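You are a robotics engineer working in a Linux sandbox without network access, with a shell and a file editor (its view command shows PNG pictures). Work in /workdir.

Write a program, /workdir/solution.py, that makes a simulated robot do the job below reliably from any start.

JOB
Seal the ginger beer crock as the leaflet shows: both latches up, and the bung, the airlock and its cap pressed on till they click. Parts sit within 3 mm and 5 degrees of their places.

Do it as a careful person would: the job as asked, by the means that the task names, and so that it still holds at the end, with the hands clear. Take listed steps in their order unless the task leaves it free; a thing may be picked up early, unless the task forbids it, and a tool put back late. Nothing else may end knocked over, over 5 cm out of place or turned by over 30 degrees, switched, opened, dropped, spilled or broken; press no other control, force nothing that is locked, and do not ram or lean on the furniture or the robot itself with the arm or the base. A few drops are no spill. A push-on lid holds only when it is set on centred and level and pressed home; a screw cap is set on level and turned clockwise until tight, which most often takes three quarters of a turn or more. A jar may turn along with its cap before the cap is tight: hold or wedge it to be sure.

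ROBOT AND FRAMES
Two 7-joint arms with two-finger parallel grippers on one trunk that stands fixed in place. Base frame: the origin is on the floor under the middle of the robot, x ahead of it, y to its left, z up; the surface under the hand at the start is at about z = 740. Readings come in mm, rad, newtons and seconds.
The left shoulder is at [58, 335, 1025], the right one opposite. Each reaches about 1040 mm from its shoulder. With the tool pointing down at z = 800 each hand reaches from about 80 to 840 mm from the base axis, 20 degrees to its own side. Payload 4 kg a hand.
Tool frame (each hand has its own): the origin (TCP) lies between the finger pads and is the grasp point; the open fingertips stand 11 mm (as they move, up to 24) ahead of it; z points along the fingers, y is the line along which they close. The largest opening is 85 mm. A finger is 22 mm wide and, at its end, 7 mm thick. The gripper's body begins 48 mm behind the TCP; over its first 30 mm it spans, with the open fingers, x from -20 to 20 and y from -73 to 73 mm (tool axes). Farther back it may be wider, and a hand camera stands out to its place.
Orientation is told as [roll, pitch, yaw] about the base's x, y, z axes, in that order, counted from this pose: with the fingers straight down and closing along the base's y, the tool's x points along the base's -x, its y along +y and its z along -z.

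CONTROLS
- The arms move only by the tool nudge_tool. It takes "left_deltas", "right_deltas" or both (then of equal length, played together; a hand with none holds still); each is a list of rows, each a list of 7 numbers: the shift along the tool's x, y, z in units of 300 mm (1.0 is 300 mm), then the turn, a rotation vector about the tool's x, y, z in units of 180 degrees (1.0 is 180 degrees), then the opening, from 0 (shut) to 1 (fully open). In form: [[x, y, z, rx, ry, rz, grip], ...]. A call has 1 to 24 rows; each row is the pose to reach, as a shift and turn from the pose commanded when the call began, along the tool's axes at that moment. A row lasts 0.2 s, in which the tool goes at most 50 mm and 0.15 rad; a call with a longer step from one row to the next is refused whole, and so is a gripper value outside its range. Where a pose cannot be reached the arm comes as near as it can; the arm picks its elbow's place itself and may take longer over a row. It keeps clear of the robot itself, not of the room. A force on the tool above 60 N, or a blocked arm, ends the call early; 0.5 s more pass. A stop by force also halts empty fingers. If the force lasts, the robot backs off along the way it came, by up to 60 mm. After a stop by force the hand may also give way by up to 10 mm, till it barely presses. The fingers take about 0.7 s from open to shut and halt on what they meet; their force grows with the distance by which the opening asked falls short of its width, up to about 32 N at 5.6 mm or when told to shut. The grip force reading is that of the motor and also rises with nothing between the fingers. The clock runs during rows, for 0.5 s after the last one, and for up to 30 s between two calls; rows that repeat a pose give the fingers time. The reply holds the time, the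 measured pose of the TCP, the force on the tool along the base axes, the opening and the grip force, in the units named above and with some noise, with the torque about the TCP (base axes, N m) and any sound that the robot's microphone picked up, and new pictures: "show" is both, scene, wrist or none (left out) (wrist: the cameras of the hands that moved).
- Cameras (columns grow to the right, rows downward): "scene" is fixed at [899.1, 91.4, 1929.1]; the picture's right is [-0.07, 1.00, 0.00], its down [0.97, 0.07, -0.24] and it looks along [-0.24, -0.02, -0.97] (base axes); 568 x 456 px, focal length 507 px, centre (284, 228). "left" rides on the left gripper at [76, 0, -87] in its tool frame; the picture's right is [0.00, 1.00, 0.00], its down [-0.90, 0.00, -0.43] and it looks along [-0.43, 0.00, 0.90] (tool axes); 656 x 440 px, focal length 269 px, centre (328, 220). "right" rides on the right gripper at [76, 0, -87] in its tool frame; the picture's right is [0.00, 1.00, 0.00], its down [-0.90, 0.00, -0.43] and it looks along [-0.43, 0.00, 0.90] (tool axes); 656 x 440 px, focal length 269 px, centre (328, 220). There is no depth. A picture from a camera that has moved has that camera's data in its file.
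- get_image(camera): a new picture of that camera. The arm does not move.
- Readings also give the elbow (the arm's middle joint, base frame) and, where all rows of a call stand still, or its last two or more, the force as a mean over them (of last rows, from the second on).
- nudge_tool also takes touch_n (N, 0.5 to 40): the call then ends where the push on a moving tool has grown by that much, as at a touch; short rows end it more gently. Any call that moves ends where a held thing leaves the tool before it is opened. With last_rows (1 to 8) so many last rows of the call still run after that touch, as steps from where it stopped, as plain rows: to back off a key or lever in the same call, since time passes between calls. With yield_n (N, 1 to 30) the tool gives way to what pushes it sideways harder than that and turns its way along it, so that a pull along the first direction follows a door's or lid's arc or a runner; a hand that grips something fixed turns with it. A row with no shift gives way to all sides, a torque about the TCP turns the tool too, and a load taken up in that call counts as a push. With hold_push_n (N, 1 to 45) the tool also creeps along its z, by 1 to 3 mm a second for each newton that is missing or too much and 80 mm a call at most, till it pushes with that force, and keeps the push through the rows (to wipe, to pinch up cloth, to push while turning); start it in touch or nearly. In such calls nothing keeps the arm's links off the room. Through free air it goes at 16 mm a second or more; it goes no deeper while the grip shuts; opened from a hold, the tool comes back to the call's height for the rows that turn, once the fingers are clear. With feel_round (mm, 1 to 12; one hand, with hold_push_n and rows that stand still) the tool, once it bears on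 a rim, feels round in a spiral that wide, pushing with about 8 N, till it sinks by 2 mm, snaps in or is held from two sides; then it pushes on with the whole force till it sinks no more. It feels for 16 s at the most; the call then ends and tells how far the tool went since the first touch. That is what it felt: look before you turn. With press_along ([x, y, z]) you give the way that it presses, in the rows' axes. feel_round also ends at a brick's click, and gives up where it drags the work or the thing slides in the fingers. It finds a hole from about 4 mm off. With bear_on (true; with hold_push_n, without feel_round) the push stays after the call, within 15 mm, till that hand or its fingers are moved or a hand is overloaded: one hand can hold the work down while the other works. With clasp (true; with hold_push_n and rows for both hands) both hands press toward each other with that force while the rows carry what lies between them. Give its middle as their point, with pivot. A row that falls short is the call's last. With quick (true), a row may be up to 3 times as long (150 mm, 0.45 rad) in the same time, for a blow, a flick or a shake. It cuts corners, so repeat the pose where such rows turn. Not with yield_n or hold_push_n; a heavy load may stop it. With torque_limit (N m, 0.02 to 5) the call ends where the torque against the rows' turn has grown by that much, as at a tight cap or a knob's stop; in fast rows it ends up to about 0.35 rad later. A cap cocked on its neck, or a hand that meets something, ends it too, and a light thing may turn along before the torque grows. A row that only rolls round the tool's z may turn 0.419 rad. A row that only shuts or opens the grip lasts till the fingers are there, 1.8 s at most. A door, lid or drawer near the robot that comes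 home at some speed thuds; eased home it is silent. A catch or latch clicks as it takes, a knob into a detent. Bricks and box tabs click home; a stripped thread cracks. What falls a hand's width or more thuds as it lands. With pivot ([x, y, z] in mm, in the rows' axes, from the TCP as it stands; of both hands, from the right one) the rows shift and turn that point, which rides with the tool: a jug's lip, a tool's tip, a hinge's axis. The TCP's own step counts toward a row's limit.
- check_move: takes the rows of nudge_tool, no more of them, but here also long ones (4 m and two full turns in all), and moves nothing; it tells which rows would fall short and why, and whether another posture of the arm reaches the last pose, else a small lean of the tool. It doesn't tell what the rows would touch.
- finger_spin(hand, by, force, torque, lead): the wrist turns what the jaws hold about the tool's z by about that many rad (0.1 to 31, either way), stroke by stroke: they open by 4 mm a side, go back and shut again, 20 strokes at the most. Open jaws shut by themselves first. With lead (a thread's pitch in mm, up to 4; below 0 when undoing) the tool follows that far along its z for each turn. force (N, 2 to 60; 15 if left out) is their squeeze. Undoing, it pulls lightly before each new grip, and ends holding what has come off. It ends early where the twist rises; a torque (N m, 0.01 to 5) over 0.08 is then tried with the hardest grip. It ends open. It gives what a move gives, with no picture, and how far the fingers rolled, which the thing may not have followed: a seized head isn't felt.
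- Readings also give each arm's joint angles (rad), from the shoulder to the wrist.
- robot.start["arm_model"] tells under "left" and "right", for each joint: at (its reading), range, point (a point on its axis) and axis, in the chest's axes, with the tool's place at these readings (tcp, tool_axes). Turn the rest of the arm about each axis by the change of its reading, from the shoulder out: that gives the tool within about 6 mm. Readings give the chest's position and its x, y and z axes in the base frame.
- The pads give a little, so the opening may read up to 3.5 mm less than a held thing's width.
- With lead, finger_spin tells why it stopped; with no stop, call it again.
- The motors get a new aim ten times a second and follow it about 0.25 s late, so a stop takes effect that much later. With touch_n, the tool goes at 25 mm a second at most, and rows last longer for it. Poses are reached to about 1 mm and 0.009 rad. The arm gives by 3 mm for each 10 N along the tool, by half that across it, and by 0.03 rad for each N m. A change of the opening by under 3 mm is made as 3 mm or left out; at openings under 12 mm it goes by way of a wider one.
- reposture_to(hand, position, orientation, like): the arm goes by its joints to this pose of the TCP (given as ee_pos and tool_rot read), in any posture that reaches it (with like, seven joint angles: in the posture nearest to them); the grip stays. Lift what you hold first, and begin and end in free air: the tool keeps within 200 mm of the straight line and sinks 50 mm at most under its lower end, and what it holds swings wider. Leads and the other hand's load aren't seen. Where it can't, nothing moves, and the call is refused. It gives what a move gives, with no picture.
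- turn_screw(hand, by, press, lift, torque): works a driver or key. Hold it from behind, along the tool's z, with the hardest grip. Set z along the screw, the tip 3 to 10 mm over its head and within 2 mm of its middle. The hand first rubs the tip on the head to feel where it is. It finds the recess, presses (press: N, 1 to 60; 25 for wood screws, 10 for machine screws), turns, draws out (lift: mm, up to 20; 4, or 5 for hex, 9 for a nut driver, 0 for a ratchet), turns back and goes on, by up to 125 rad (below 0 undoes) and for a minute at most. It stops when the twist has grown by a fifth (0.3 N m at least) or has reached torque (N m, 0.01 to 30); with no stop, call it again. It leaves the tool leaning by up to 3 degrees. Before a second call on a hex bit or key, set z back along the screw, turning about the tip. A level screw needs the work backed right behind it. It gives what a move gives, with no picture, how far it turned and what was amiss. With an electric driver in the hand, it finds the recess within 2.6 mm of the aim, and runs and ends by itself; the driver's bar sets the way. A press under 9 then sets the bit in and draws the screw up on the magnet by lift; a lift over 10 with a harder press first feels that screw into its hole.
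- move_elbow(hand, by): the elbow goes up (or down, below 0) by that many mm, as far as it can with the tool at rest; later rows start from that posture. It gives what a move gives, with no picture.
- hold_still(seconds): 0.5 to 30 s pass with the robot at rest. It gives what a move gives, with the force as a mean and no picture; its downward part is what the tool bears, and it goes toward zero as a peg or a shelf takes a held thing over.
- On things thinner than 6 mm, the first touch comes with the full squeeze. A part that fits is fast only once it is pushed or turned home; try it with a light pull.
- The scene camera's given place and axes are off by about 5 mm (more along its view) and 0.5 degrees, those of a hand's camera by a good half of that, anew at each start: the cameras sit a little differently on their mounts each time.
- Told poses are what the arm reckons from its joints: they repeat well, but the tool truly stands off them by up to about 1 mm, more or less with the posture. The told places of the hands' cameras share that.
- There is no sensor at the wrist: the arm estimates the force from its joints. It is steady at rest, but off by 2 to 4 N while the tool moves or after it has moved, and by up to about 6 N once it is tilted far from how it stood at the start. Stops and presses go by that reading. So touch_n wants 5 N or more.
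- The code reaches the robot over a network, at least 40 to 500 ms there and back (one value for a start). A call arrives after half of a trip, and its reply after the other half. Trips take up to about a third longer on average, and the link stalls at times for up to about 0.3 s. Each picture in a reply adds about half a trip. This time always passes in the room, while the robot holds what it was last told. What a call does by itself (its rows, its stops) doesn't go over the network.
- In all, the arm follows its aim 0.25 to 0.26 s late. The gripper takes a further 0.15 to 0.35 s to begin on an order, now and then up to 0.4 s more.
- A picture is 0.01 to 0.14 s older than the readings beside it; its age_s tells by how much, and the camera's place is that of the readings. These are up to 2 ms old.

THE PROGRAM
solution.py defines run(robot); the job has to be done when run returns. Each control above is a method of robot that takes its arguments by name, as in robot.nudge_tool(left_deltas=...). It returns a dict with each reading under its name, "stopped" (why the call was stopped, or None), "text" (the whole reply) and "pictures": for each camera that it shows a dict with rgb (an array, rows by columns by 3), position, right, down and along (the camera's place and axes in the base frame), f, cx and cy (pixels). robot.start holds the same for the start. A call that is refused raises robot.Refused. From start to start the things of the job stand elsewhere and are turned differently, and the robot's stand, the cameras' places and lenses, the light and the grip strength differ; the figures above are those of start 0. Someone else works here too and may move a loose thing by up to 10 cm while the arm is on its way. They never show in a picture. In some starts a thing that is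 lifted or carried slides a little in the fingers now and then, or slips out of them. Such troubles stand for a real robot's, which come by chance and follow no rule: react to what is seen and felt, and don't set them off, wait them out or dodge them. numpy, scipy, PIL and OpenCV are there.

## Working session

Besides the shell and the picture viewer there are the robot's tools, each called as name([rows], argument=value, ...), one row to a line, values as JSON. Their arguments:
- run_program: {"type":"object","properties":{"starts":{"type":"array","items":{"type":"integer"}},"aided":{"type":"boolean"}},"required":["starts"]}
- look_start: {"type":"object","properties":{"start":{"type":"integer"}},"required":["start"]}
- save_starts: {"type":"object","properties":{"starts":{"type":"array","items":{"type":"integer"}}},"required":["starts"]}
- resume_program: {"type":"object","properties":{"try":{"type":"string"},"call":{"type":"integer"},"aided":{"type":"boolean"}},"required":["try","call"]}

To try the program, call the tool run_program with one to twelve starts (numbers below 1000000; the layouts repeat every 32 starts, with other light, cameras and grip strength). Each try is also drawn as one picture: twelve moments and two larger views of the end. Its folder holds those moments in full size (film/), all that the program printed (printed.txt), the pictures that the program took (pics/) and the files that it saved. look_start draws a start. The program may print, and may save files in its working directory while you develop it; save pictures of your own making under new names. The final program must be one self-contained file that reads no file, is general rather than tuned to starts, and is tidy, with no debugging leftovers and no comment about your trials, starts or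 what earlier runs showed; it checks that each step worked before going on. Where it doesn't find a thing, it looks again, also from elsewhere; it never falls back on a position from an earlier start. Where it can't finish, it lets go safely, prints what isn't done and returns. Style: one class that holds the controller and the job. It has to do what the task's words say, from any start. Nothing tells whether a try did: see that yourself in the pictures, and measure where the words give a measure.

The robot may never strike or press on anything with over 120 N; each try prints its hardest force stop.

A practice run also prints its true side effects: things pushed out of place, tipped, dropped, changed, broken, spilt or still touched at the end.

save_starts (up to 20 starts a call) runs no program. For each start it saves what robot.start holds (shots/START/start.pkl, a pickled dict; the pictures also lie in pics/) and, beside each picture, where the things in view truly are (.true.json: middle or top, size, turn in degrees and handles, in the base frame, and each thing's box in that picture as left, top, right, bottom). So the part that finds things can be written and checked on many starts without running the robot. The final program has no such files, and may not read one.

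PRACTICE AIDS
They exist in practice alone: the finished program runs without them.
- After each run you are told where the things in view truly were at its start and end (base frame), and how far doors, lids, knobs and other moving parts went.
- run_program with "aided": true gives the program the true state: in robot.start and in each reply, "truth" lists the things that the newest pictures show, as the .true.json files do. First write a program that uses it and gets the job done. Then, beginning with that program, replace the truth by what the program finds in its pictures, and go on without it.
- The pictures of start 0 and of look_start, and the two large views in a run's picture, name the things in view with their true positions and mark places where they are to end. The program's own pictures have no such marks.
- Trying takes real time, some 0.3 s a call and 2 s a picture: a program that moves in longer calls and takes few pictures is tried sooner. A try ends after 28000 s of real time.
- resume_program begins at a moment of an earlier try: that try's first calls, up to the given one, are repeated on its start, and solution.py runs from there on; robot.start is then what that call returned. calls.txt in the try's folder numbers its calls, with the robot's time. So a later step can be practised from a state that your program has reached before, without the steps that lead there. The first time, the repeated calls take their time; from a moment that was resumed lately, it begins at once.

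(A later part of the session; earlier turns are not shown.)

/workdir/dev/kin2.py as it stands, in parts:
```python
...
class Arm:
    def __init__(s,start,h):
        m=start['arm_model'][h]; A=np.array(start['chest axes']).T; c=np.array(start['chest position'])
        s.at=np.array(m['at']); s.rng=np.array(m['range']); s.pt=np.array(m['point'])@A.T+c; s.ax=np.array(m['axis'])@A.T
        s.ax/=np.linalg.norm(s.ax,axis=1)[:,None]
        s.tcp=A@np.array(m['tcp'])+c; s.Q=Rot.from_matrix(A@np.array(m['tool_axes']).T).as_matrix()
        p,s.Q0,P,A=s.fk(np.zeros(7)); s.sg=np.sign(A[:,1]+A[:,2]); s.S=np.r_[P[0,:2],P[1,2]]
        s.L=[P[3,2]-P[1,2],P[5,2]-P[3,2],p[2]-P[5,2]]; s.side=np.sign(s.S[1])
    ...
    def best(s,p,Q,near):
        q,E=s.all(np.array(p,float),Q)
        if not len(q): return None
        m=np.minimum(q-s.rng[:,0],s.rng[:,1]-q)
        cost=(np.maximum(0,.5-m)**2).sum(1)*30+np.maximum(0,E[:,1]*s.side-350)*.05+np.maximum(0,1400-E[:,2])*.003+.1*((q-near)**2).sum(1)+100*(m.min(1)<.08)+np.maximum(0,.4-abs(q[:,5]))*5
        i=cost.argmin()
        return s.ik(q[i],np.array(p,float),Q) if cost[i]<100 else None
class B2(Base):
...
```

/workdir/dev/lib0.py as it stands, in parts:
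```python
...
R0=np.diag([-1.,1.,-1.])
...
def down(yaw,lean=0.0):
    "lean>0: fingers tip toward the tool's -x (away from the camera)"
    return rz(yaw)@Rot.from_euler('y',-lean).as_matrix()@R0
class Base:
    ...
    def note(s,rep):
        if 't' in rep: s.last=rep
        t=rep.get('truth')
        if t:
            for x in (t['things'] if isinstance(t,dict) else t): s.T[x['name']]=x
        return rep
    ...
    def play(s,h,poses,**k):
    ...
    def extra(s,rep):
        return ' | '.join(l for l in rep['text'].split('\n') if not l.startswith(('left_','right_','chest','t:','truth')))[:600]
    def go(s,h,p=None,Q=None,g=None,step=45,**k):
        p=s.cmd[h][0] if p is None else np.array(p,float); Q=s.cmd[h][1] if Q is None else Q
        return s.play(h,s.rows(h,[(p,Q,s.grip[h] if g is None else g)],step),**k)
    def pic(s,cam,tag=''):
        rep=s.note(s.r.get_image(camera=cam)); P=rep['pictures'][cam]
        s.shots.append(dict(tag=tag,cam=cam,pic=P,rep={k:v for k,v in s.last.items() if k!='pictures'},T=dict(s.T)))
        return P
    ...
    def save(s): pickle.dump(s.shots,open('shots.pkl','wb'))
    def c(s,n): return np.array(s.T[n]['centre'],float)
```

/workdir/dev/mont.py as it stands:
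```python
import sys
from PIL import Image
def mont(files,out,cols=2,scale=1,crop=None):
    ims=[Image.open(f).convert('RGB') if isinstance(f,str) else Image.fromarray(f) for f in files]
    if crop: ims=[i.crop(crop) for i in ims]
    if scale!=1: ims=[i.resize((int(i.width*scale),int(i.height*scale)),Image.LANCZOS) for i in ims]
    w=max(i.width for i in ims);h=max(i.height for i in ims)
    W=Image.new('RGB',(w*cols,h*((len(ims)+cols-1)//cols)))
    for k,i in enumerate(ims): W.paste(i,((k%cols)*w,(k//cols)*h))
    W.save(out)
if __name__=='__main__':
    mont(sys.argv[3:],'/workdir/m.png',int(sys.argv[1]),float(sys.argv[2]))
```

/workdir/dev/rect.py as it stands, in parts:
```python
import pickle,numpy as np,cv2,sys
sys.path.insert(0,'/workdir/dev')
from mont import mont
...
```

View /workdir/m.png

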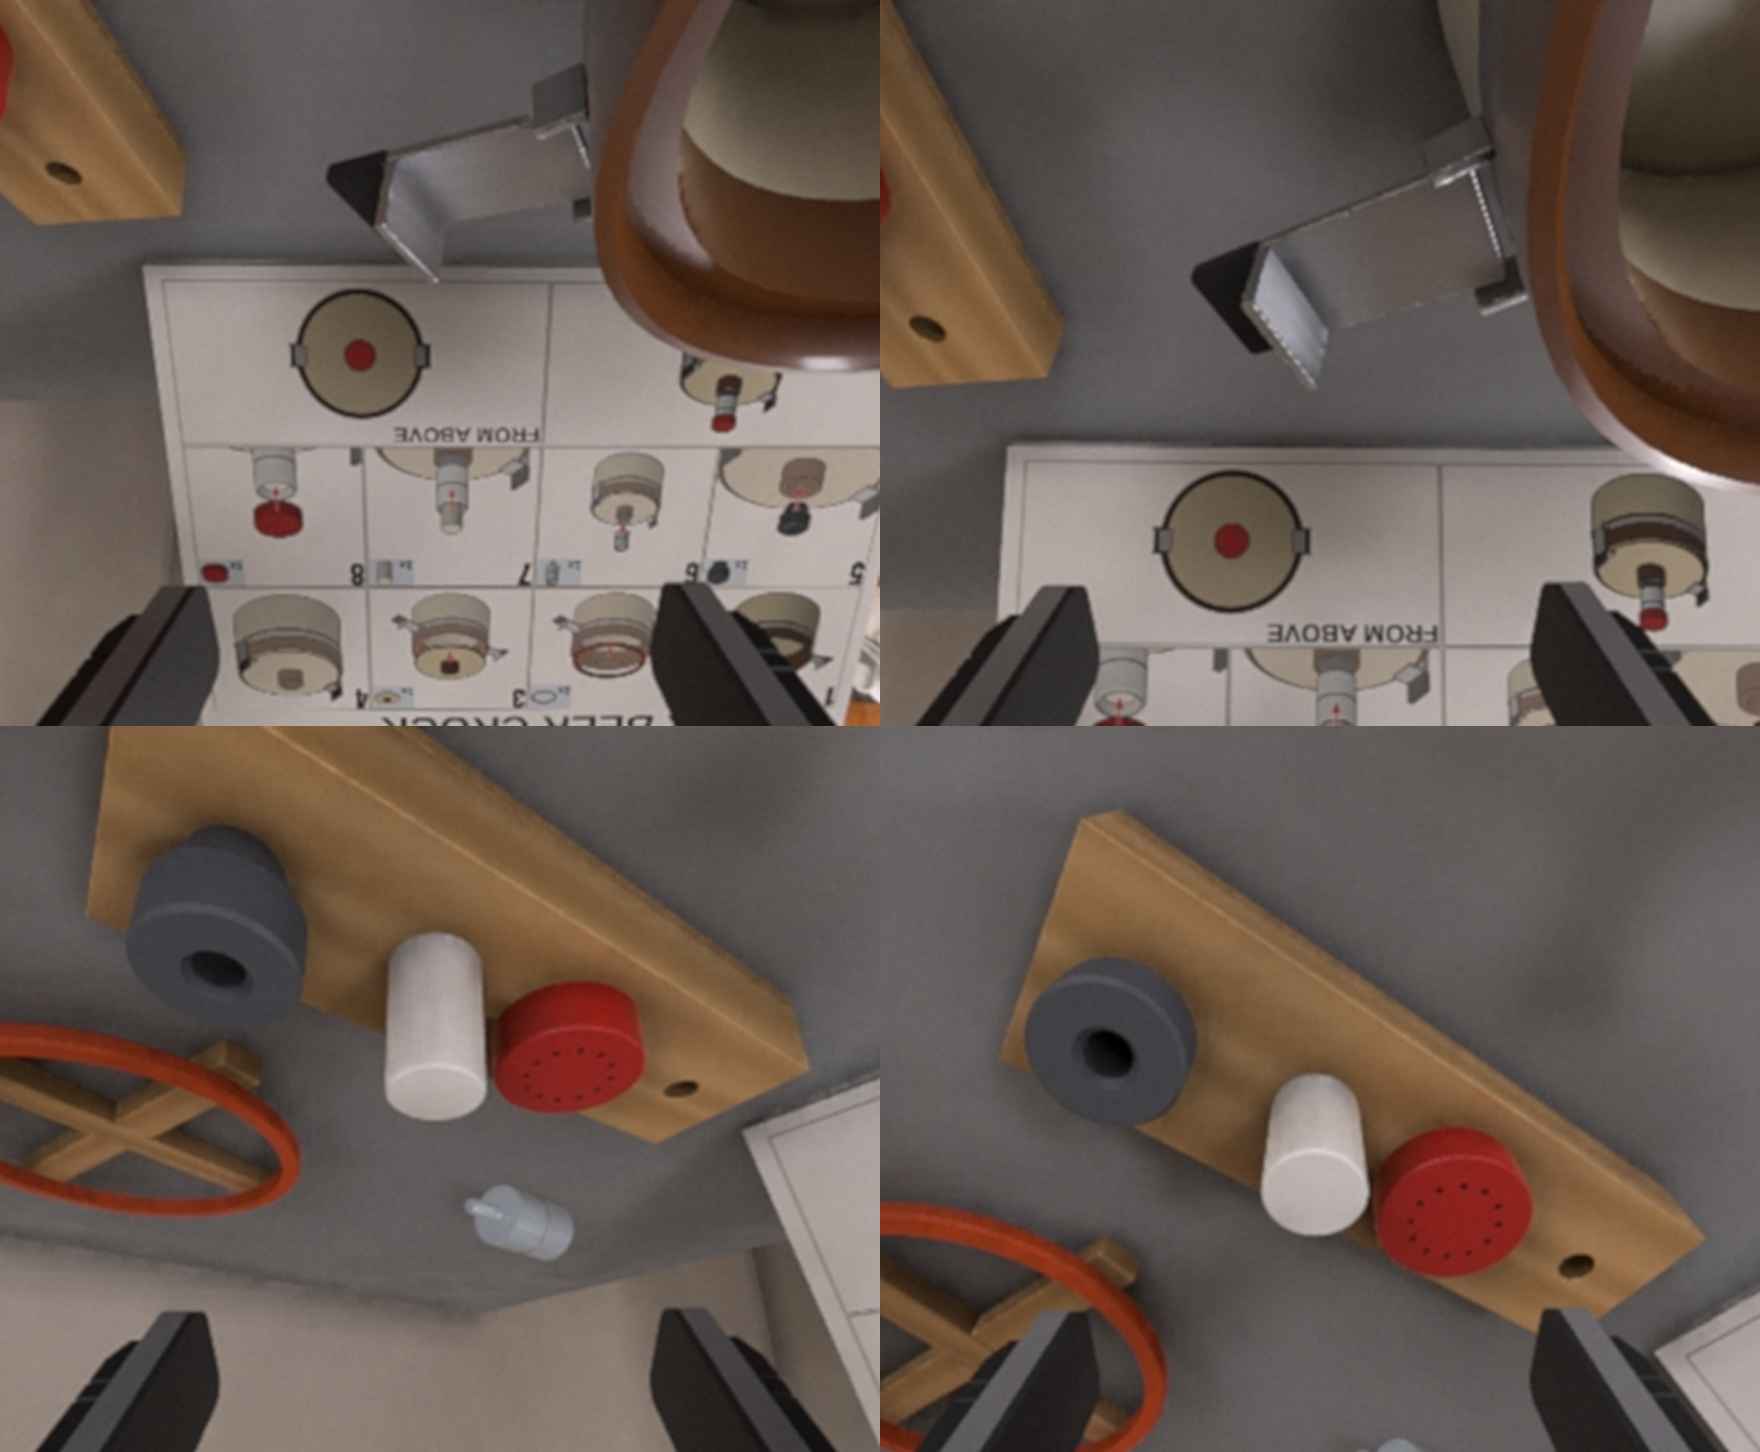

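```bash
cd /workdir; cat > dev/geo.py <<'E'
import pickle,numpy as np,cv2,sys
from scipy.spatial.transform import Rotation as Rot
from scipy.optimize import least_squares
from scipy.ndimage import map_coordinates,gaussian_filter
sys.path.insert(0,'/workdir/dev')
from mont import mont
np.set_printoptions(precision=2,suppress=True,linewidth=160)
class V:
    def __init__(s,P):
        s.rgb=np.asarray(P['rgb']);s.im=cv2.GaussianBlur(s.rgb.astype(np.float32),(0,0),.7);s.p=np.array(P['position']);s.R=Rot.from_matrix(np.array([P['right'],P['down'],P['along']]).T).as_matrix();s.f=P['f'];s.c=np.array([P['cx'],P['cy']])-.5
    def proj(s,X,e=np.zeros(6)):
        d=((X-s.p)@s.R-e[:3])@Rot.from_rotvec(e[3:]/1000).as_matrix()
        return s.c+s.f*d[...,:2]/d[...,2:]
    def at(s,uv):
        sh=uv.shape[:-1];u=uv.reshape(-1,2)
        return np.stack([map_coordinates(s.im[...,k],[u[:,1],u[:,0]],order=1,mode='nearest') for k in range(3)],-1).reshape(*sh,3)
def circ(c,r,z,n=120):
    a=np.arange(n)*2*np.pi/n; return np.stack([c[0]+r*np.cos(a),c[1]+r*np.sin(a),z+0*a],-1)
def edges(v,X,e,rad):
    uv=v.proj(X,e);t=np.roll(uv,-1,0)-np.roll(uv,1,0);n=np.stack([t[:,1],-t[:,0]],1);n/=np.linalg.norm(n,axis=1)[:,None]
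    d=np.arange(-rad,rad+.01,.25);I=v.at(uv[:,None]+n[:,None]*d[:,None]);g=np.linalg.norm(np.gradient(I,axis=1),axis=2)*4
    k=g.argmax(1);ok=(k>0)&(k<len(d)-1)&(g.max(1)>3)&(uv[:,0]>5)&(uv[:,0]<650)&(uv[:,1]>5)&(uv[:,1]<262)
    return uv+n*d[k][:,None],n,ok
def sweep(vs,c,e,rs,zs,near=None):
    out=np.zeros((len(zs),len(rs)))
    for v in vs:
        gx=cv2.Sobel(v.im,-1,1,0)/8;gy=cv2.Sobel(v.im,-1,0,1)/8
        for i,z in enumerate(zs):
            X=np.array([circ(c,r,z,90) for r in rs]);uv=v.proj(X,e).astype(np.float32);t=np.roll(uv,-1,1)-np.roll(uv,1,1);t/=np.linalg.norm(t,axis=-1)[...,None]
            g=cv2.remap(gx,uv[...,0],uv[...,1],1)*t[...,1:]-cv2.remap(gy,uv[...,0],uv[...,1],1)*t[...,:1]
            out[i]+=np.sqrt(np.linalg.norm(g,axis=-1)).mean(1)
    return out
E
cat > t4.py <<'E'
import sys;sys.path.insert(0,'dev')
from geo import *
S=pickle.load(open('runs/005_start20/shots.pkl','rb'))
vs=[V(s['pic']) for s in S]
# left: crock outer rim + lid outline
x=np.r_[np.zeros(6),641,22,86,857,711,310,79.5,748]
for it,rad in enumerate([8,5,3,2,2]):
    obs=[]
    for i in range(3,10):
        o=x[6:10] if i<7 else x[10:14]
        obs.append((i,*edges(vs[i],circ(o,o[2],o[3]),x[:6],rad)))
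    def res(x):
        r=[]
        for i,p,n,ok in obs:
            o=x[6:10] if i<7 else x[10:14]
            r.append((((vs[i].proj(circ(o,o[2],o[3]),x[:6])-p)*n).sum(1))[ok])
        return np.r_[np.concatenate(r),x[:3]/2,x[3:6]/4,(x[8]-86)*5,(x[12]-79.5)*5]
    r=least_squares(res,x,loss='soft_l1',f_scale=.4);x=r.x;print(x,np.std(r.fun))
e=x[:6]
import matplotlib
E
python3 t4.py 2>&1 | tail -8
```

```text
[  0.77   1.86   0.37  -0.51  -8.15  -3.03 640.49  20.83  86.01 858.26 711.08 309.22  79.5  750.26] 1.1943404133086075
[  0.83   1.42   1.23  -0.07  -8.64  -1.47 640.52  21.02  85.99 857.78 711.09 309.22  79.52 749.19] 0.3737737600627121
[  0.9    1.38   1.31  -0.08  -9.09  -1.07 640.54  21.02  85.99 857.73 711.09 309.21  79.53 749.12] 0.2894024440888599
[  0.89   1.37   1.34  -0.02  -8.94  -1.45 640.54  21.01  85.99 857.69 711.07 309.22  79.53 749.06] 0.2846994993518619
Traceback (most recent call last):
  File "/workdir/t4.py", line 20, in <module>
    import matplotlib
ModuleNotFoundError: No module named 'matplotlib'
```

```bash
cd /workdir; sed -i '/import matplotlib/d' t4.py; cat >> t4.py <<'E'
from scipy.ndimage import maximum_filter
def peaks(vs,c,e,rs,zs,n=8):
    o=sweep(vs,c,e,rs,zs);m=(o==maximum_filter(o,5));ii=np.argwhere(m);ii=sorted(ii,key=lambda t:-o[tuple(t)])[:n]
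    print([(float(round(rs[j],1)),float(round(zs[i],1)),round(float(o[i,j]),1)) for i,j in ii]); return o
print('crock');peaks(vs[3:7],x[6:8],e,np.arange(60,92,.25),np.arange(810,864,.5),12)
print('lid');peaks(vs[7:10],x[10:12],e,np.arange(6,30,.25),np.arange(738,780,.5));peaks(vs[7:10],x[10:12],e,np.arange(70,84,.25),np.arange(736,760,.5))
def draw(v,cs,e,sc=3,box=None):
    im=cv2.resize(v.rgb,None,fx=sc,fy=sc,interpolation=cv2.INTER_CUBIC)
    for X in cs:
        for u in (v.proj(X,e)+.5)*sc-.5: cv2.circle(im,(int(round(u[0])),int(round(u[1]))),1,(0,255,0),-1)
    return im if box is None else im[box[1]*sc:box[3]*sc,box[0]*sc:box[2]*sc]
mont([draw(vs[3],[],e,3,(180,0,480,300)),draw(vs[8],[],e,3,(180,40,480,340))],'m.png')
E
python3 t4.py | tail -5
```

```text
crock
[(71.2, 814.0, 19.9), (86.0, 857.5, 17.8), (82.5, 858.0, 15.0), (64.2, 829.0, 14.3), (71.2, 843.5, 13.0), (91.5, 834.5, 10.4), (82.8, 832.5, 10.2), (80.2, 837.0, 10.1), (78.5, 855.0, 9.8), (69.2, 856.0, 9.7), (85.2, 828.0, 9.6), (81.2, 850.0, 9.6)]
lid
[(21.0, 773.0, 17.7), (13.8, 775.0, 14.3), (12.5, 772.0, 12.0), (25.5, 765.0, 11.5), (6.0, 755.5, 10.1), (16.2, 779.5, 9.7), (22.0, 754.5, 9.6), (7.2, 759.0, 9.5)]
[(79.5, 749.0, 20.9), (81.8, 753.0, 6.1), (75.8, 747.0, 3.2), (73.0, 750.0, 3.2), (70.8, 739.0, 3.2), (75.2, 737.5, 3.2), (74.5, 748.0, 3.2), (75.2, 736.0, 3.2)]
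```

View /workdir/m.png

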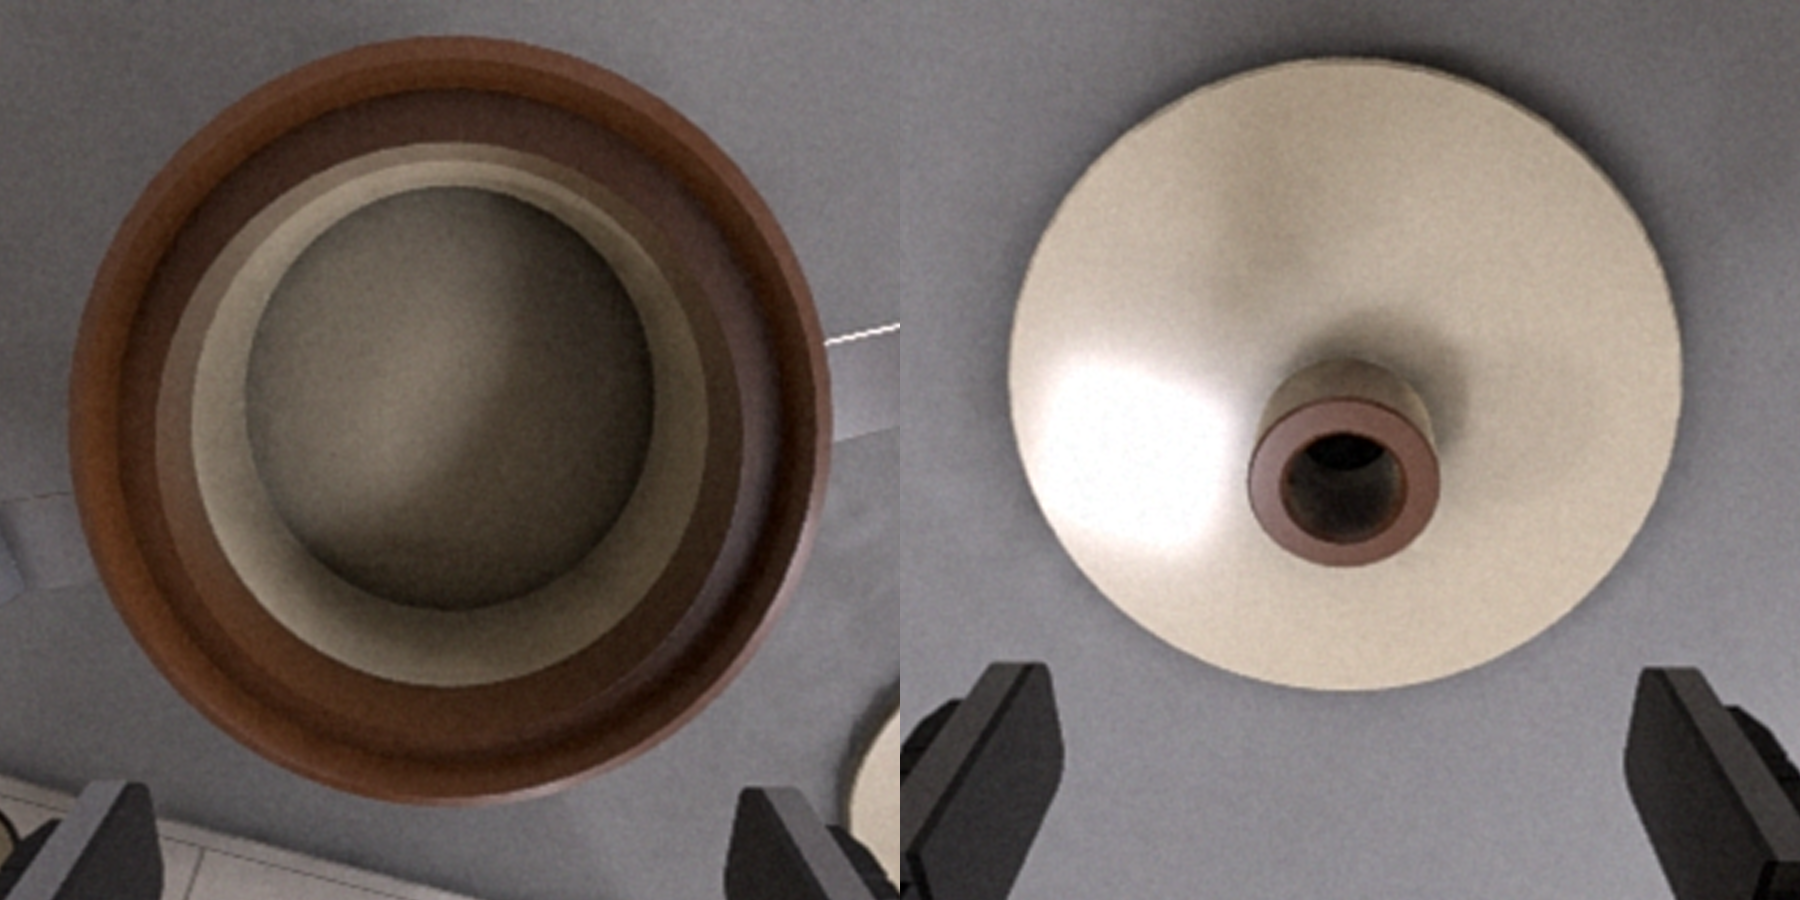

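```bash
cd /workdir; cat > t5.py <<'E'
import sys;sys.path.insert(0,'dev')
from geo import *
from scipy.ndimage import maximum_filter
S=pickle.load(open('runs/005_start20/shots.pkl','rb'))
vs=[V(s['pic']) for s in S]
x=np.r_[np.zeros(6),641,22,86,857.7, 699,-223,21,784,604,-231,15,797,654,-227,11.5,806]
G={10:[0],11:[0],15:[1,2,3],16:[1,2,3]}
for it,rad in enumerate([8,5,3,2,2]):
    obs=[]
    for i,gs in G.items():
        for g in gs:
            if g and it<2: continue
            o=x[6+4*g:10+4*g];obs.append((i,g,*edges(vs[i],circ(o,o[2],o[3]),x[:6],rad if g==0 else 2.5)))
    x0=x.copy()
    def res(x):
        r=[]
        for i,g,p,n,ok in obs:
            o=x[6+4*g:10+4*g]
            r.append((((vs[i].proj(circ(o,o[2],o[3]),x[:6])-p)*n).sum(1))[ok])
        return np.r_[np.concatenate(r),x[:3]/2,x[3:6]/4,(x[8]-86)*5,(x[9]-857.7)*5,(x-x0)[10:]*.1]
    r=least_squares(res,x,loss='soft_l1',f_scale=.4);x=r.x
print(x,np.std(r.fun))
e=x[:6]
def peaks(vs,c,e,rs,zs,n=8):
    o=sweep(vs,c,e,rs,zs);m=(o==maximum_filter(o,5));ii=np.argwhere(m);ii=sorted(ii,key=lambda t:-o[tuple(t)])[:n]
    print([(float(round(rs[j],1)),float(round(zs[i],1)),round(float(o[i,j]),1)) for i,j in ii]); return o
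print('cap');peaks(vs[14:17],x[10:12],e,np.arange(10,25,.25),np.arange(765,790,.5),4)
print('bung');peaks(vs[14:17],x[14:16],e,np.arange(3,20,.25),np.arange(765,802,.5),8)
print('float');peaks(vs[14:17],x[18:20],e,np.arange(8,15,.25),np.arange(765,810,.5),4)
print('ring');peaks(vs[17:19],[617,-408],e,np.arange(65,85,.25),np.arange(746,765,.5),6)
def draw(v,cs,e,sc=3,box=None):
    im=cv2.resize(v.rgb,None,fx=sc,fy=sc,interpolation=cv2.INTER_CUBIC)
    for X in cs:
        for u in (v.proj(X,e)+.5)*sc-.5: cv2.circle(im,(int(round(u[0])),int(round(u[1]))),1,(0,255,0),-1)
    return im if box is None else im[box[1]*sc:box[3]*sc,box[0]*sc:box[2]*sc]
b=x[14:16]
mont([draw(vs[14],[circ(b,15,797,40),circ(b,15,782,40),circ(b,11,769,40),circ(x[10:12],21,769,40),circ(x[18:20],11.5,769,40)],e,5,(170,30,440,180)),draw(vs[18],[circ([617,-408],79.5,760),circ([617,-408],72,760)],e,3,(180,20,480,290))],'m.png')
E
python3 t5.py
```

```text
[  -0.06   -2.2     2.41  -14.01    5.28    1.49  641.52   21.82   86.02  857.7   701.13 -221.87   21.74  782.21  602.91 -231.24   16.36  794.51  654.6
 -226.23   12.1   804.1 ] 0.7042136532296783
cap
[(22.0, 781.0, 10.9), (24.2, 779.0, 7.9), (24.5, 773.0, 7.7), (22.0, 767.0, 7.2)]
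bung
[(5.0, 792.5, 12.6), (16.8, 794.0, 8.5), (16.8, 780.0, 6.8), (3.0, 798.0, 6.7), (3.0, 796.5, 6.7), (3.0, 786.5, 6.5), (15.5, 775.5, 6.3), (13.0, 769.5, 5.7)]
float
[(12.2, 803.5, 18.0), (12.2, 767.0, 10.7), (12.8, 788.0, 9.6), (12.8, 776.0, 9.2)]
ring
[(82.5, 756.5, 7.6), (73.8, 758.5, 6.5), (73.5, 751.5, 6.4), (76.2, 747.5, 6.0), (74.0, 764.5, 5.2), (80.8, 746.0, 4.3)]
```

View /workdir/m.png

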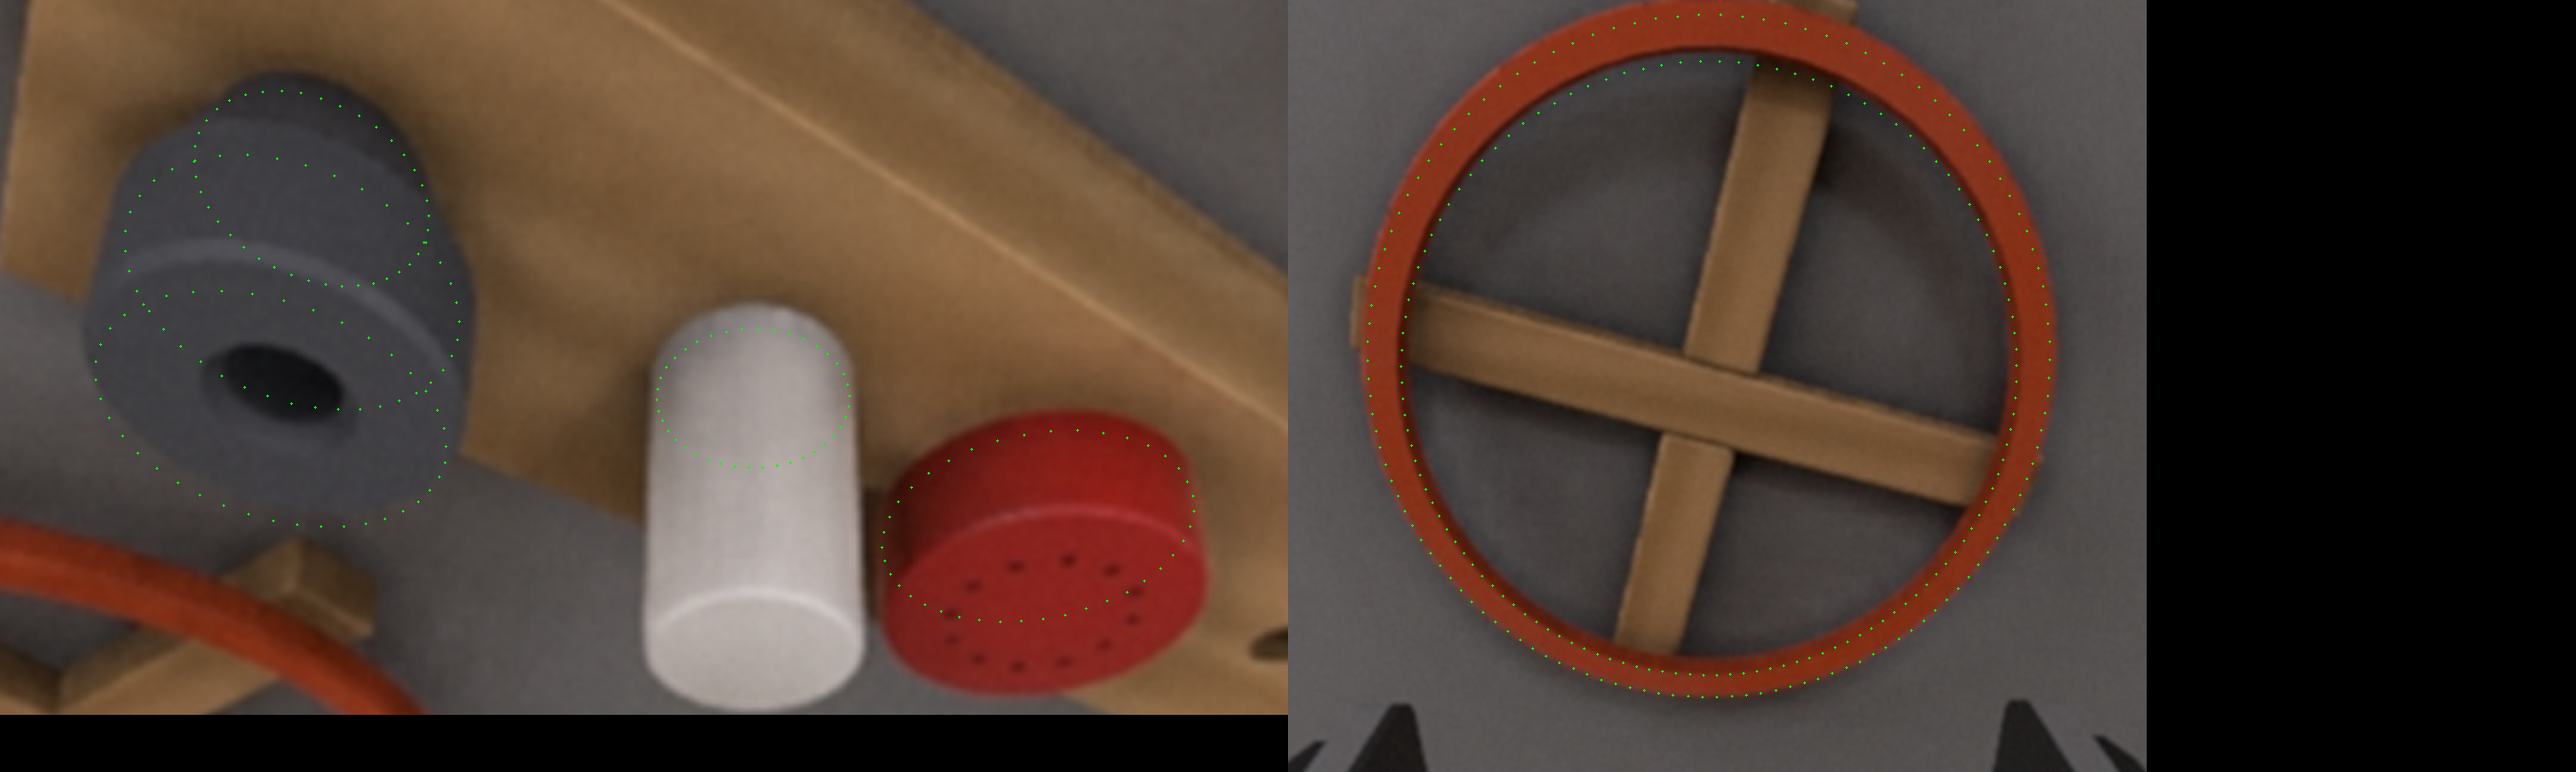

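```bash
cd /workdir; cat >> dev/kin2.py <<'E'
def tip(w): return 24-57.15+math.sqrt(57.15**2-(w/2-6)**2)
def ang(a): return np.array([math.cos(a),math.sin(a),0.])
UP=np.array([0,0,1.])
class B3(B2):
    def jump(s,h,p,Q):
        q=s.arm[h].best(p,Q,s.q(h))
        if q is None: print('no ik',p); return False
        try: rep=s.note(s.r.reposture_to(hand=h,position=[float(x) for x in p],orientation=[float(x) for x in Rot.from_matrix(Q@R0).as_euler('xyz')],like=[float(x) for x in q]))
        except s.r.Refused as e: print('refused',e); return False
        s.cmd[h]=(np.array(p,float),Q)
        if s.extra(rep): print('jump',s.extra(rep))
        return True
    def setgrip(s,h,w,n=2,**k):
        p,Q=s.cmd[h]; return s.play(h,[(p,Q,w/85)]*n,**k)
    def st(s,h,tag=''):
        L=s.last; print(tag,'t',L['t'],L[h+'_ee_pos'],L[h+'_tool_rot'],'F',L[h+'_force'],'M',L[h+'_wrist_torque'],'w',L[h+'_gripper_width'],'ff',L[h+'_finger_force'],s.extra(L))
    def tr(s,*ns):
        for n in ns:
            t=s.T.get(n,{}); print('    ',n,t.get('centre'),'tilt',t.get('tilt'),'yaw',t.get('yaw'),t.get('foot_top_z'),t.get('now',''))
    def viewpose(s,tgt,dist,yaw,lean,up=.25):
        Q=down(yaw,lean); al=Q@np.array([-.43,0,.9]); cam=np.array(tgt)-al*dist-Q@np.array([-.9,0,-.43])*(-dist*up)
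        return cam-Q@np.array([76,0,-87.]),Q
E
cat > dev/e3.py <<'E'
def run(robot):
    s=B3(robot); np.set_printoptions(suppress=True,linewidth=200)
    try:
        s.jump('left',[330,300,1080],down(.5)); s.jump('right',[400,-300,1050],down(-1.2)); s.pic('scene')
        C=s.c('stoneware crock'); R=s.c('sealing ring'); y=np.radians(s.T['sealing ring']['yaw'])
        a=min([y+np.pi/4+k*np.pi/2 for k in range(4)],key=lambda a:-ang(a)@ang(2.4))
        h='right'; Q=down(a-np.pi/2) if math.sin(a-np.pi/2)<0 else down(a+np.pi/2)
        g=R+75.7*ang(a); g[2]=755.5+24
        s.jump(h,[*g[:2],950],Q); s.go(h,g+[0,0,40],g=30/85); s.pic(h); s.go(h,g,step=10); s.setgrip(h,0); s.st(h,'grip'); s.pic(h); s.tr('sealing ring')
        s.go(h,g+[0,0,40],step=8); s.pic(h); s.st(h,'lift'); s.tr('sealing ring')
        s.go(h,[*g[:2],950]); s.pic(h); s.tr('sealing ring')
        g=C+75.7*ang(a)
        s.jump(h,[*g[:2],950],Q); s.go(h,[*g[:2],910]); s.pic(h,'over'); s.tr('sealing ring')
        s.jump('left',*s.viewpose([*C[:2],870],330,-1.2,.9,.3)); s.pic('left','side')
        s.go(h,[*g[:2],858+24+1],step=4,touch_n=8); s.st(h,'down'); s.pic(h,'down'); s.pic('left','side'); s.tr('sealing ring')
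        s.setgrip(h,16,3); s.st(h,'open');s.go(h,[*g[:2],930]); s.pic(h,'after'); s.tr('sealing ring','stoneware crock')
    finally: s.save()
E
cat dev/lib0.py dev/kin2.py dev/e3.py > solution.py
```

```text
(no output)
```

run_program(starts=[19], aided=true)

```text
start 19: the program ran to its end; ended at 41 s after 24 calls; force stops 0; side effects: none; picture: runs/006_start19/film.png
truly, at the start (base frame, mm): stoneware crock middle [536.0, -15.0, 799.0], turned 134.0 degrees; sealing ring middle [592.0, -474.0, 756.0], turned -90.0 degrees; crock lid middle [618.0, 286.0, 757.0], turned -51.0 degrees; airlock float middle [582.0, -228.0, 787.0], turned -93.0 degrees; rubber bung middle [532.0, -226.0, 783.0], turned -93.0 degrees; airlock middle [716.0, -119.0, 757.0], turned -68.0 degrees; airlock cap middle [627.0, -230.0, 776.0], turned -93.0 degrees; right crock latch middle [451.0, 76.0, 821.0], turned to 100.0 degrees (shut 0.0, open 100.0); left crock latch middle [622.0, -105.0, 821.0], turned to 100.0 degrees (shut 0.0, open 100.0); wooden parts block middle [607.0, -229.0, 754.0], turned -93.0 degrees
truly, at the end (base frame, mm): stoneware crock middle [536.0, -15.0, 799.0], turned 134.0 degrees; sealing ring middle [535.0, -15.0, 848.0], turned -90.0 degrees; crock lid middle [618.0, 286.0, 757.0], turned -51.0 degrees; airlock float middle [582.0, -228.0, 787.0], turned -93.0 degrees; rubber bung middle [532.0, -226.0, 783.0], turned -93.0 degrees; airlock middle [716.0, -119.0, 757.0], turned -68.0 degrees; airlock cap middle [627.0, -230.0, 776.0], turned -93.0 degrees; right crock latch middle [451.0, 76.0, 821.0], turned to 100.0 degrees (shut 0.0, open 100.0); left crock latch middle [622.0, -105.0, 821.0], turned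 to 100.0 degrees (shut 0.0, open 100.0); wooden parts block middle [607.0, -229.0, 754.0], turned -93.0 degrees; leaflet middle [884.0, -5.0, 873.0], turned -89.0 degrees
truly, parts that move: right crock latch turns from 0 (shut) to 100 (open) degrees: 100 at the start, 100 to 100 on the way, 100 at the end; left crock latch turns from 0 (shut) to 100 (open) degrees: 100 at the start, 100 to 100 on the way, 100 at the end
grip t 18.4 [538.5, -420.5, 780.1] [0.0, -0.002, -2.358] F [0.1, 1.1, 0.4] M [-0.08, 0.03, 0.11] w 8.9 ff 33.6 right joints allow a turn about the tool's z of: [4.887, -2.967]
     sealing ring [591.0, -474.0, 756.0] tilt 0 yaw -90.0 [752.0, 760.0] 
lift t 20.0 [538.3, -420.4, 819.4] [0.0, -0.002, -2.356] F [-0.4, -0.1, -2.0] M [0.09, -0.02, 0.21] w 8.9 ff 33.4 right joints allow a turn about the tool's z of: [4.887, -2.967]
     sealing ring [591.0, -474.0, 795.0] tilt 0 yaw -90.0 [791.0, 799.0] 
     sealing ring [591.0, -474.0, 926.0] tilt 0 yaw -90.0 [922.0, 930.0] 
     sealing ring [536.0, -14.0, 886.0] tilt 0 yaw -90.0 [882.0, 890.0] 
down t 37.8 [482.7, 38.6, 882.7] [-0.002, -0.002, -2.351] F [-0.3, 0.2, 1.1] M [0.08, -0.01, 0.07] w 8.9 ff 34.0 right joints allow a turn about the tool's z of: [3.665, -3.665]
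     sealing ring [536.0, -15.0, 859.0] tilt 0 yaw -90.0 [854.0, 863.0] 
open t 39.5 [482.6, 38.5, 883.0] [-0.002, -0.002, -2.36] F [-0.4, 0.3, 1.2] M [0.08, -0.03, 0.05] w 15.5 ff 0.2 right joints allow a turn about the tool's z of: [3.665, -3.665]
     sealing ring [535.0, -15.0, 848.0] tilt 0 yaw -90.0 [844.0, 852.0] 
     stoneware crock [536.0, -15.0, 799.0] tilt 0 yaw 134.0 [740.0, 858.0]
```

```bash
cd /workdir; cat > dev/sh.py <<'E'
import pickle,sys,glob;sys.path.insert(0,'/workdir/dev')
from mont import mont
d=sorted(glob.glob(f'/workdir/runs/{sys.argv[1]}*'))[-1]
S=pickle.load(open(d+'/shots.pkl','rb'))
print(d,[(i,s['tag'],s['cam'][0]) for i,s in enumerate(S)])
if len(sys.argv)>2:
    ix=[int(i) for i in sys.argv[2].split(',')]
    crop=tuple(int(i) for i in sys.argv[5].split(',')) if len(sys.argv)>5 else None
    mont([S[i]['pic']['rgb'] for i in ix],'/workdir/m.png',int(sys.argv[3]),float(sys.argv[4]),crop)
E
python3 dev/sh.py 006 1,4,5,6,7,9 3 0.9
```

```text
/workdir/runs/006_start19 [(0, '', 's'), (1, '', 'r'), (2, '', 'r'), (3, '', 'r'), (4, '', 'r'), (5, 'over', 'r'), (6, 'side', 'l'), (7, 'down', 'r'), (8, 'side', 'l'), (9, 'after', 'r')]
```

View /workdir/m.png

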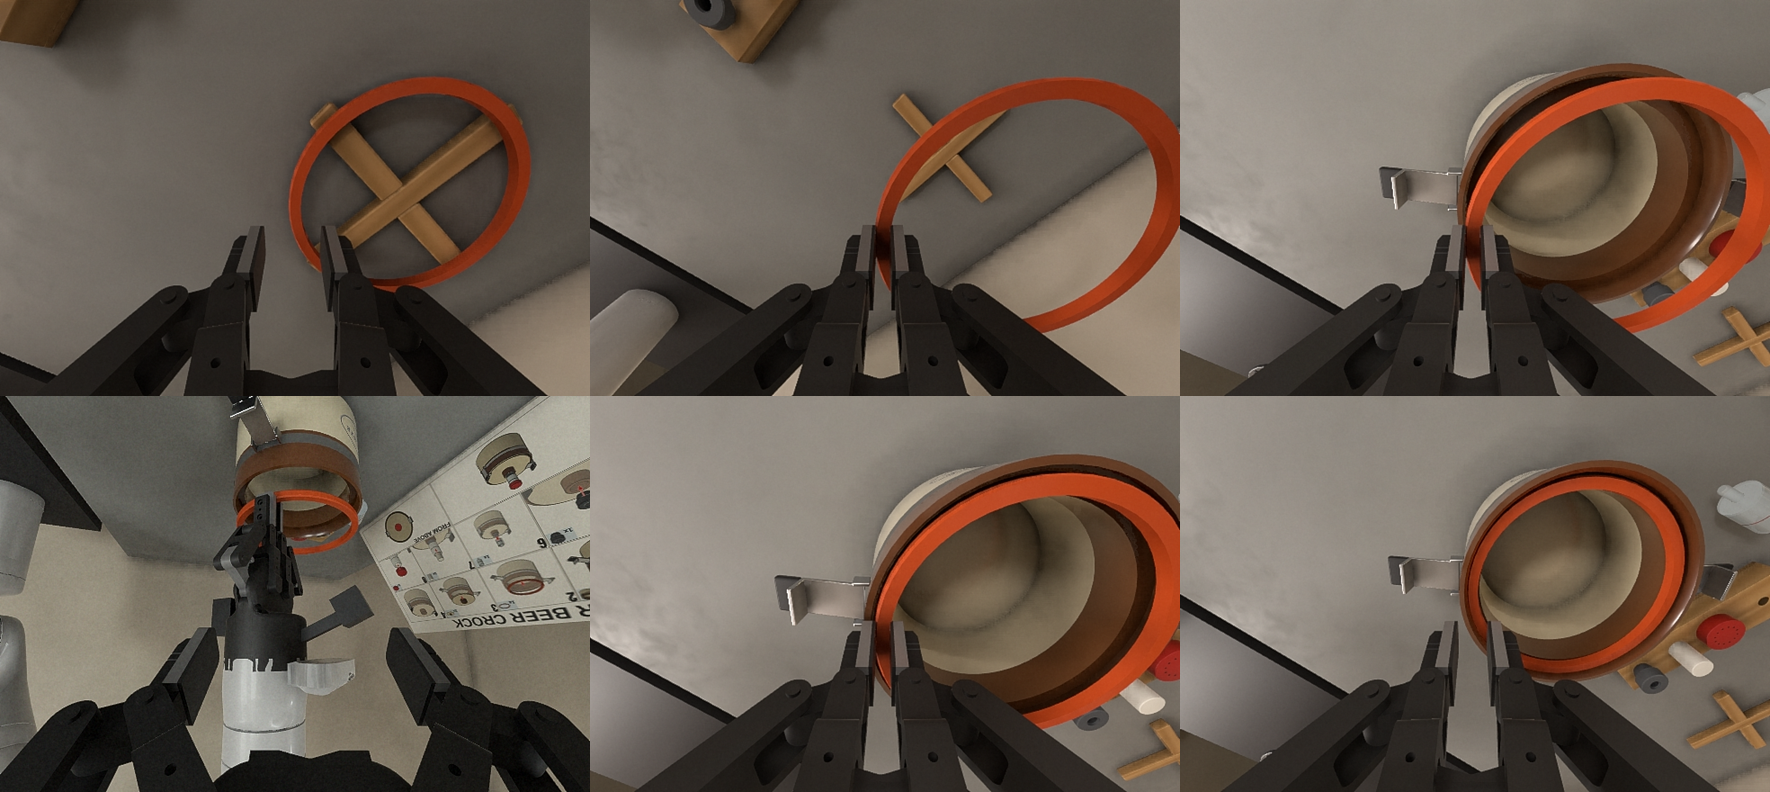

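```bash
cd /workdir; cat > dev/e4.py <<'E'
def boot(robot):
    st=robot.start
    if 'arm_model' not in st: print('no model',list(st))
    return B3(robot)
def run(robot):
    np.set_printoptions(suppress=True,linewidth=200)
    print([k for k in robot.start])
    s=B3(robot)
    try:
        s.jump('right',[400,-300,1050],down(-1.2)); s.jump('left',[400,300,1050],down(.5)); s.pic('scene')
        C=s.c('stoneware crock'); L=s.c('crock lid'); h='left'; Q=down(.5)
        s.jump(h,[*L[:2],930],Q); s.go(h,[*L[:2],810],g=70/85); s.pic(h); s.go(h,[*L[:2],776],step=10); s.setgrip(h,0); s.st(h,'grip'); s.pic(h,'lidgrip')
        s.go(h,[*L[:2],950],step=20); s.st(h,'lift'); s.tr('crock lid')
        s.jump(h,[*C[:2],950],Q); s.go(h,[*C[:2],910]); s.pic(h,'over'); s.tr('crock lid')
        s.go(h,[*C[:2],880],step=4,touch_n=10); s.st(h,'down'); s.pic(h,'down'); s.tr('crock lid','sealing ring')
        s.setgrip(h,65); s.go(h,[*C[:2],960]); s.pic(h,'lid on'); s.tr('crock lid','sealing ring','stoneware crock')
        n='right crock latch'; t=s.T[n]; pv=np.array(t['pivot']); o=pv-C; o[2]=0; o/=np.linalg.norm(o); a=math.atan2(o[1],o[0])
        def at(th,l=48): th=np.radians(th); return pv+l*(o*np.sin(th)+UP*np.cos(th))+UP*(23.7-8)
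        Q=down(a+np.pi)
        print('latch dir',a)
        s.jump(h,[*at(100)[:2],950],Q); s.go(h,at(100)+[0,0,40],g=50/85); s.pic(h,'pre'); s.go(h,at(100),step=10); s.setgrip(h,0); s.st(h,'grip'); s.pic(h,'latchgrip')
        w=s.last[h+'_gripper_width']; s.setgrip(h,w+6);s.setgrip(h,w-1);s.st(h,'light')
        for th in(90,75,60,45,30,20,15,10,7,4,2,0,-2,-4):
            s.go(h,at(th),step=4); s.st(h,str(th)); s.pic(h,str(th)); s.tr(n,'stoneware crock')
        s.setgrip(h,45); s.go(h,s.cmd[h][0]+[0,0,50]); s.pic(h); s.tr(n,'stoneware crock','crock lid')
    finally: s.save()
E
cat dev/lib0.py dev/kin2.py dev/e4.py > solution.py; tail -3 runs/006_start19/calls.txt
```

```text
22 39.5 s nudge_tool
23 40.4 s nudge_tool
24 40.5 s get_image
```

resume_program(try="runs/006_start19", call=23, aided=true)

```text
start 19: the program ran to its end; ended at 103 s after 57 calls; force stops 0; side effects: none; picture: runs/007_start19/film.png
truly, at the start (base frame, mm): stoneware crock middle [536.0, -15.0, 799.0], turned 134.0 degrees; sealing ring middle [592.0, -474.0, 756.0], turned -90.0 degrees; crock lid middle [618.0, 286.0, 757.0], turned -51.0 degrees; airlock float middle [582.0, -228.0, 787.0], turned -93.0 degrees; rubber bung middle [532.0, -226.0, 783.0], turned -93.0 degrees; airlock middle [716.0, -119.0, 757.0], turned -68.0 degrees; airlock cap middle [627.0, -230.0, 776.0], turned -93.0 degrees; right crock latch middle [451.0, 76.0, 821.0], turned to 100.0 degrees (shut 0.0, open 100.0); left crock latch middle [622.0, -105.0, 821.0], turned to 100.0 degrees (shut 0.0, open 100.0); wooden parts block middle [607.0, -229.0, 754.0], turned -93.0 degrees
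truly, at the end (base frame, mm): stoneware crock middle [536.0, -15.0, 799.0], turned 134.0 degrees; sealing ring middle [535.0, -15.0, 848.0], turned -90.0 degrees; crock lid middle [536.0, -15.0, 869.0], turned -51.0 degrees; airlock float middle [582.0, -228.0, 787.0], turned -93.0 degrees; rubber bung middle [532.0, -226.0, 783.0], turned -93.0 degrees; airlock middle [716.0, -119.0, 757.0], turned -68.0 degrees; airlock cap middle [627.0, -230.0, 776.0], turned -93.0 degrees; right crock latch middle [475.0, 50.0, 859.0], turned to -0.0 degrees (shut 0.0, open 100.0); left crock latch middle [622.0, -105.0, 821.0], turned to 100.0 degrees (shut 0.0, open 100.0); wooden parts block middle [607.0, -229.0, 754.0], turned -93.0 degrees; wooden cross rest middle [592.0, -474.0, 746.0], turned -90.0 degrees; leaflet middle [884.0, -5.0, 873.0], turned -89.0 degrees
truly, parts that move: right crock latch turns from 0 (shut) to 100 (open) degrees: 100 at the start, -0 to 100 on the way, -0 at the end; left crock latch turns from 0 (shut) to 100 (open) degrees: 100 at the start, 100 to 100 on the way, 100 at the end
t joints allow a turn about the tool's z of: [2.618, -4.189]
     right crock latch [475.0, 50.0, 859.0] tilt None yaw None None -0.0
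     stoneware crock [536.0, -15.0, 799.0] tilt 0 yaw 134.0 [740.0, 858.0] 
  ! stopped in row 1 (left hand): the held thing left the tool; the commanded pose is now the measured one [-1.2  1.4 -0.4] left joints allow a turn about the tool's z of: [2.618, -4.189] | stopped in row 1 (left hand): the held thing left the tool; the commanded pose is now the measured one
2 t 97.4 [471.7, 53.6, 888.3] [0.0, 0.005, -0.815] F [0.5, 1.4, 1.0] M [-0.19, 0.3, 0.11] w 25.9 ff 4.6 left joints allow a turn about the tool's z of: [2.618, -4.189] | stopped in row 1 (left hand): the held thing left the tool; the commanded pose is now the measured one
     right crock latch [475.0, 50.0, 859.0] tilt None yaw None None 0.0
     stoneware crock [536.0, -15.0, 799.0] tilt 0 yaw 134.0 [740.0, 858.0] 
  ! stopped in row 1 (left hand): the held thing left the tool; the commanded pose is now the measured one [-1.   1.5 -0.6] left joints allow a turn about the tool's z of: [2.618, -4.189] | stopped in row 1 (left hand): the held thing left the tool; the commanded pose is now the measured one
0 t 99.0 [473.0, 52.5, 888.1] [0.0, 0.009, -0.813] F [0.1, 2.5, 0.9] M [-0.31, 0.24, 0.2] w 25.9 ff 3.9 left joints allow a turn about the tool's z of: [2.618, -4.189] | stopped in row 1 (left hand): the held thing left the tool; the commanded pose is now the measured one
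     right crock latch [475.0, 50.0, 859.0] tilt None yaw None None -0.0
     stoneware crock [536.0, -15.0, 799.0] tilt 0 yaw 134.0 [740.0, 858.0] 
-2 t 99.8 [473.6, 51.6, 888.2] [-0.002, 0.014, -0.811] F [-2.7, 4.9, 0.8] M [-0.3, 0.18, 0.17] w 25.9 ff 5.0 left joints allow a turn about the tool's z of: [2.618, -4.189]
     right crock latch [475.0, 50.0, 859.0] tilt None yaw None None -0.0
     stoneware crock [536.0, -15.0, 799.0] tilt 0 yaw 134.0 [740.0, 858.0] 
-4 t 100.7 [475.1, 50.3, 888.1] [0.0, 0.014, -0.811] F [-2.8, 3.0, 0.4] M [0.04, 0.12, 0.15] w 25.9 ff 4.4 left joints allow a turn about the tool's z of: [2.618, -4.189]
     right crock latch [475.0, 50.0, 859.0] tilt None yaw None None -0.0
     stoneware crock [536.0, -15.0, 799.0] tilt 0 yaw 134.0 [740.0, 858.0] 
     right crock latch [475.0, 50.0, 859.0] tilt None yaw None None -0.0
     stoneware crock [536.0, -15.0, 799.0] tilt 0 yaw 134.0 [740.0, 858.0] 
     crock lid [536.0, -15.0, 869.0] tilt 0 yaw -51.0 [852.0, 886.0]
```

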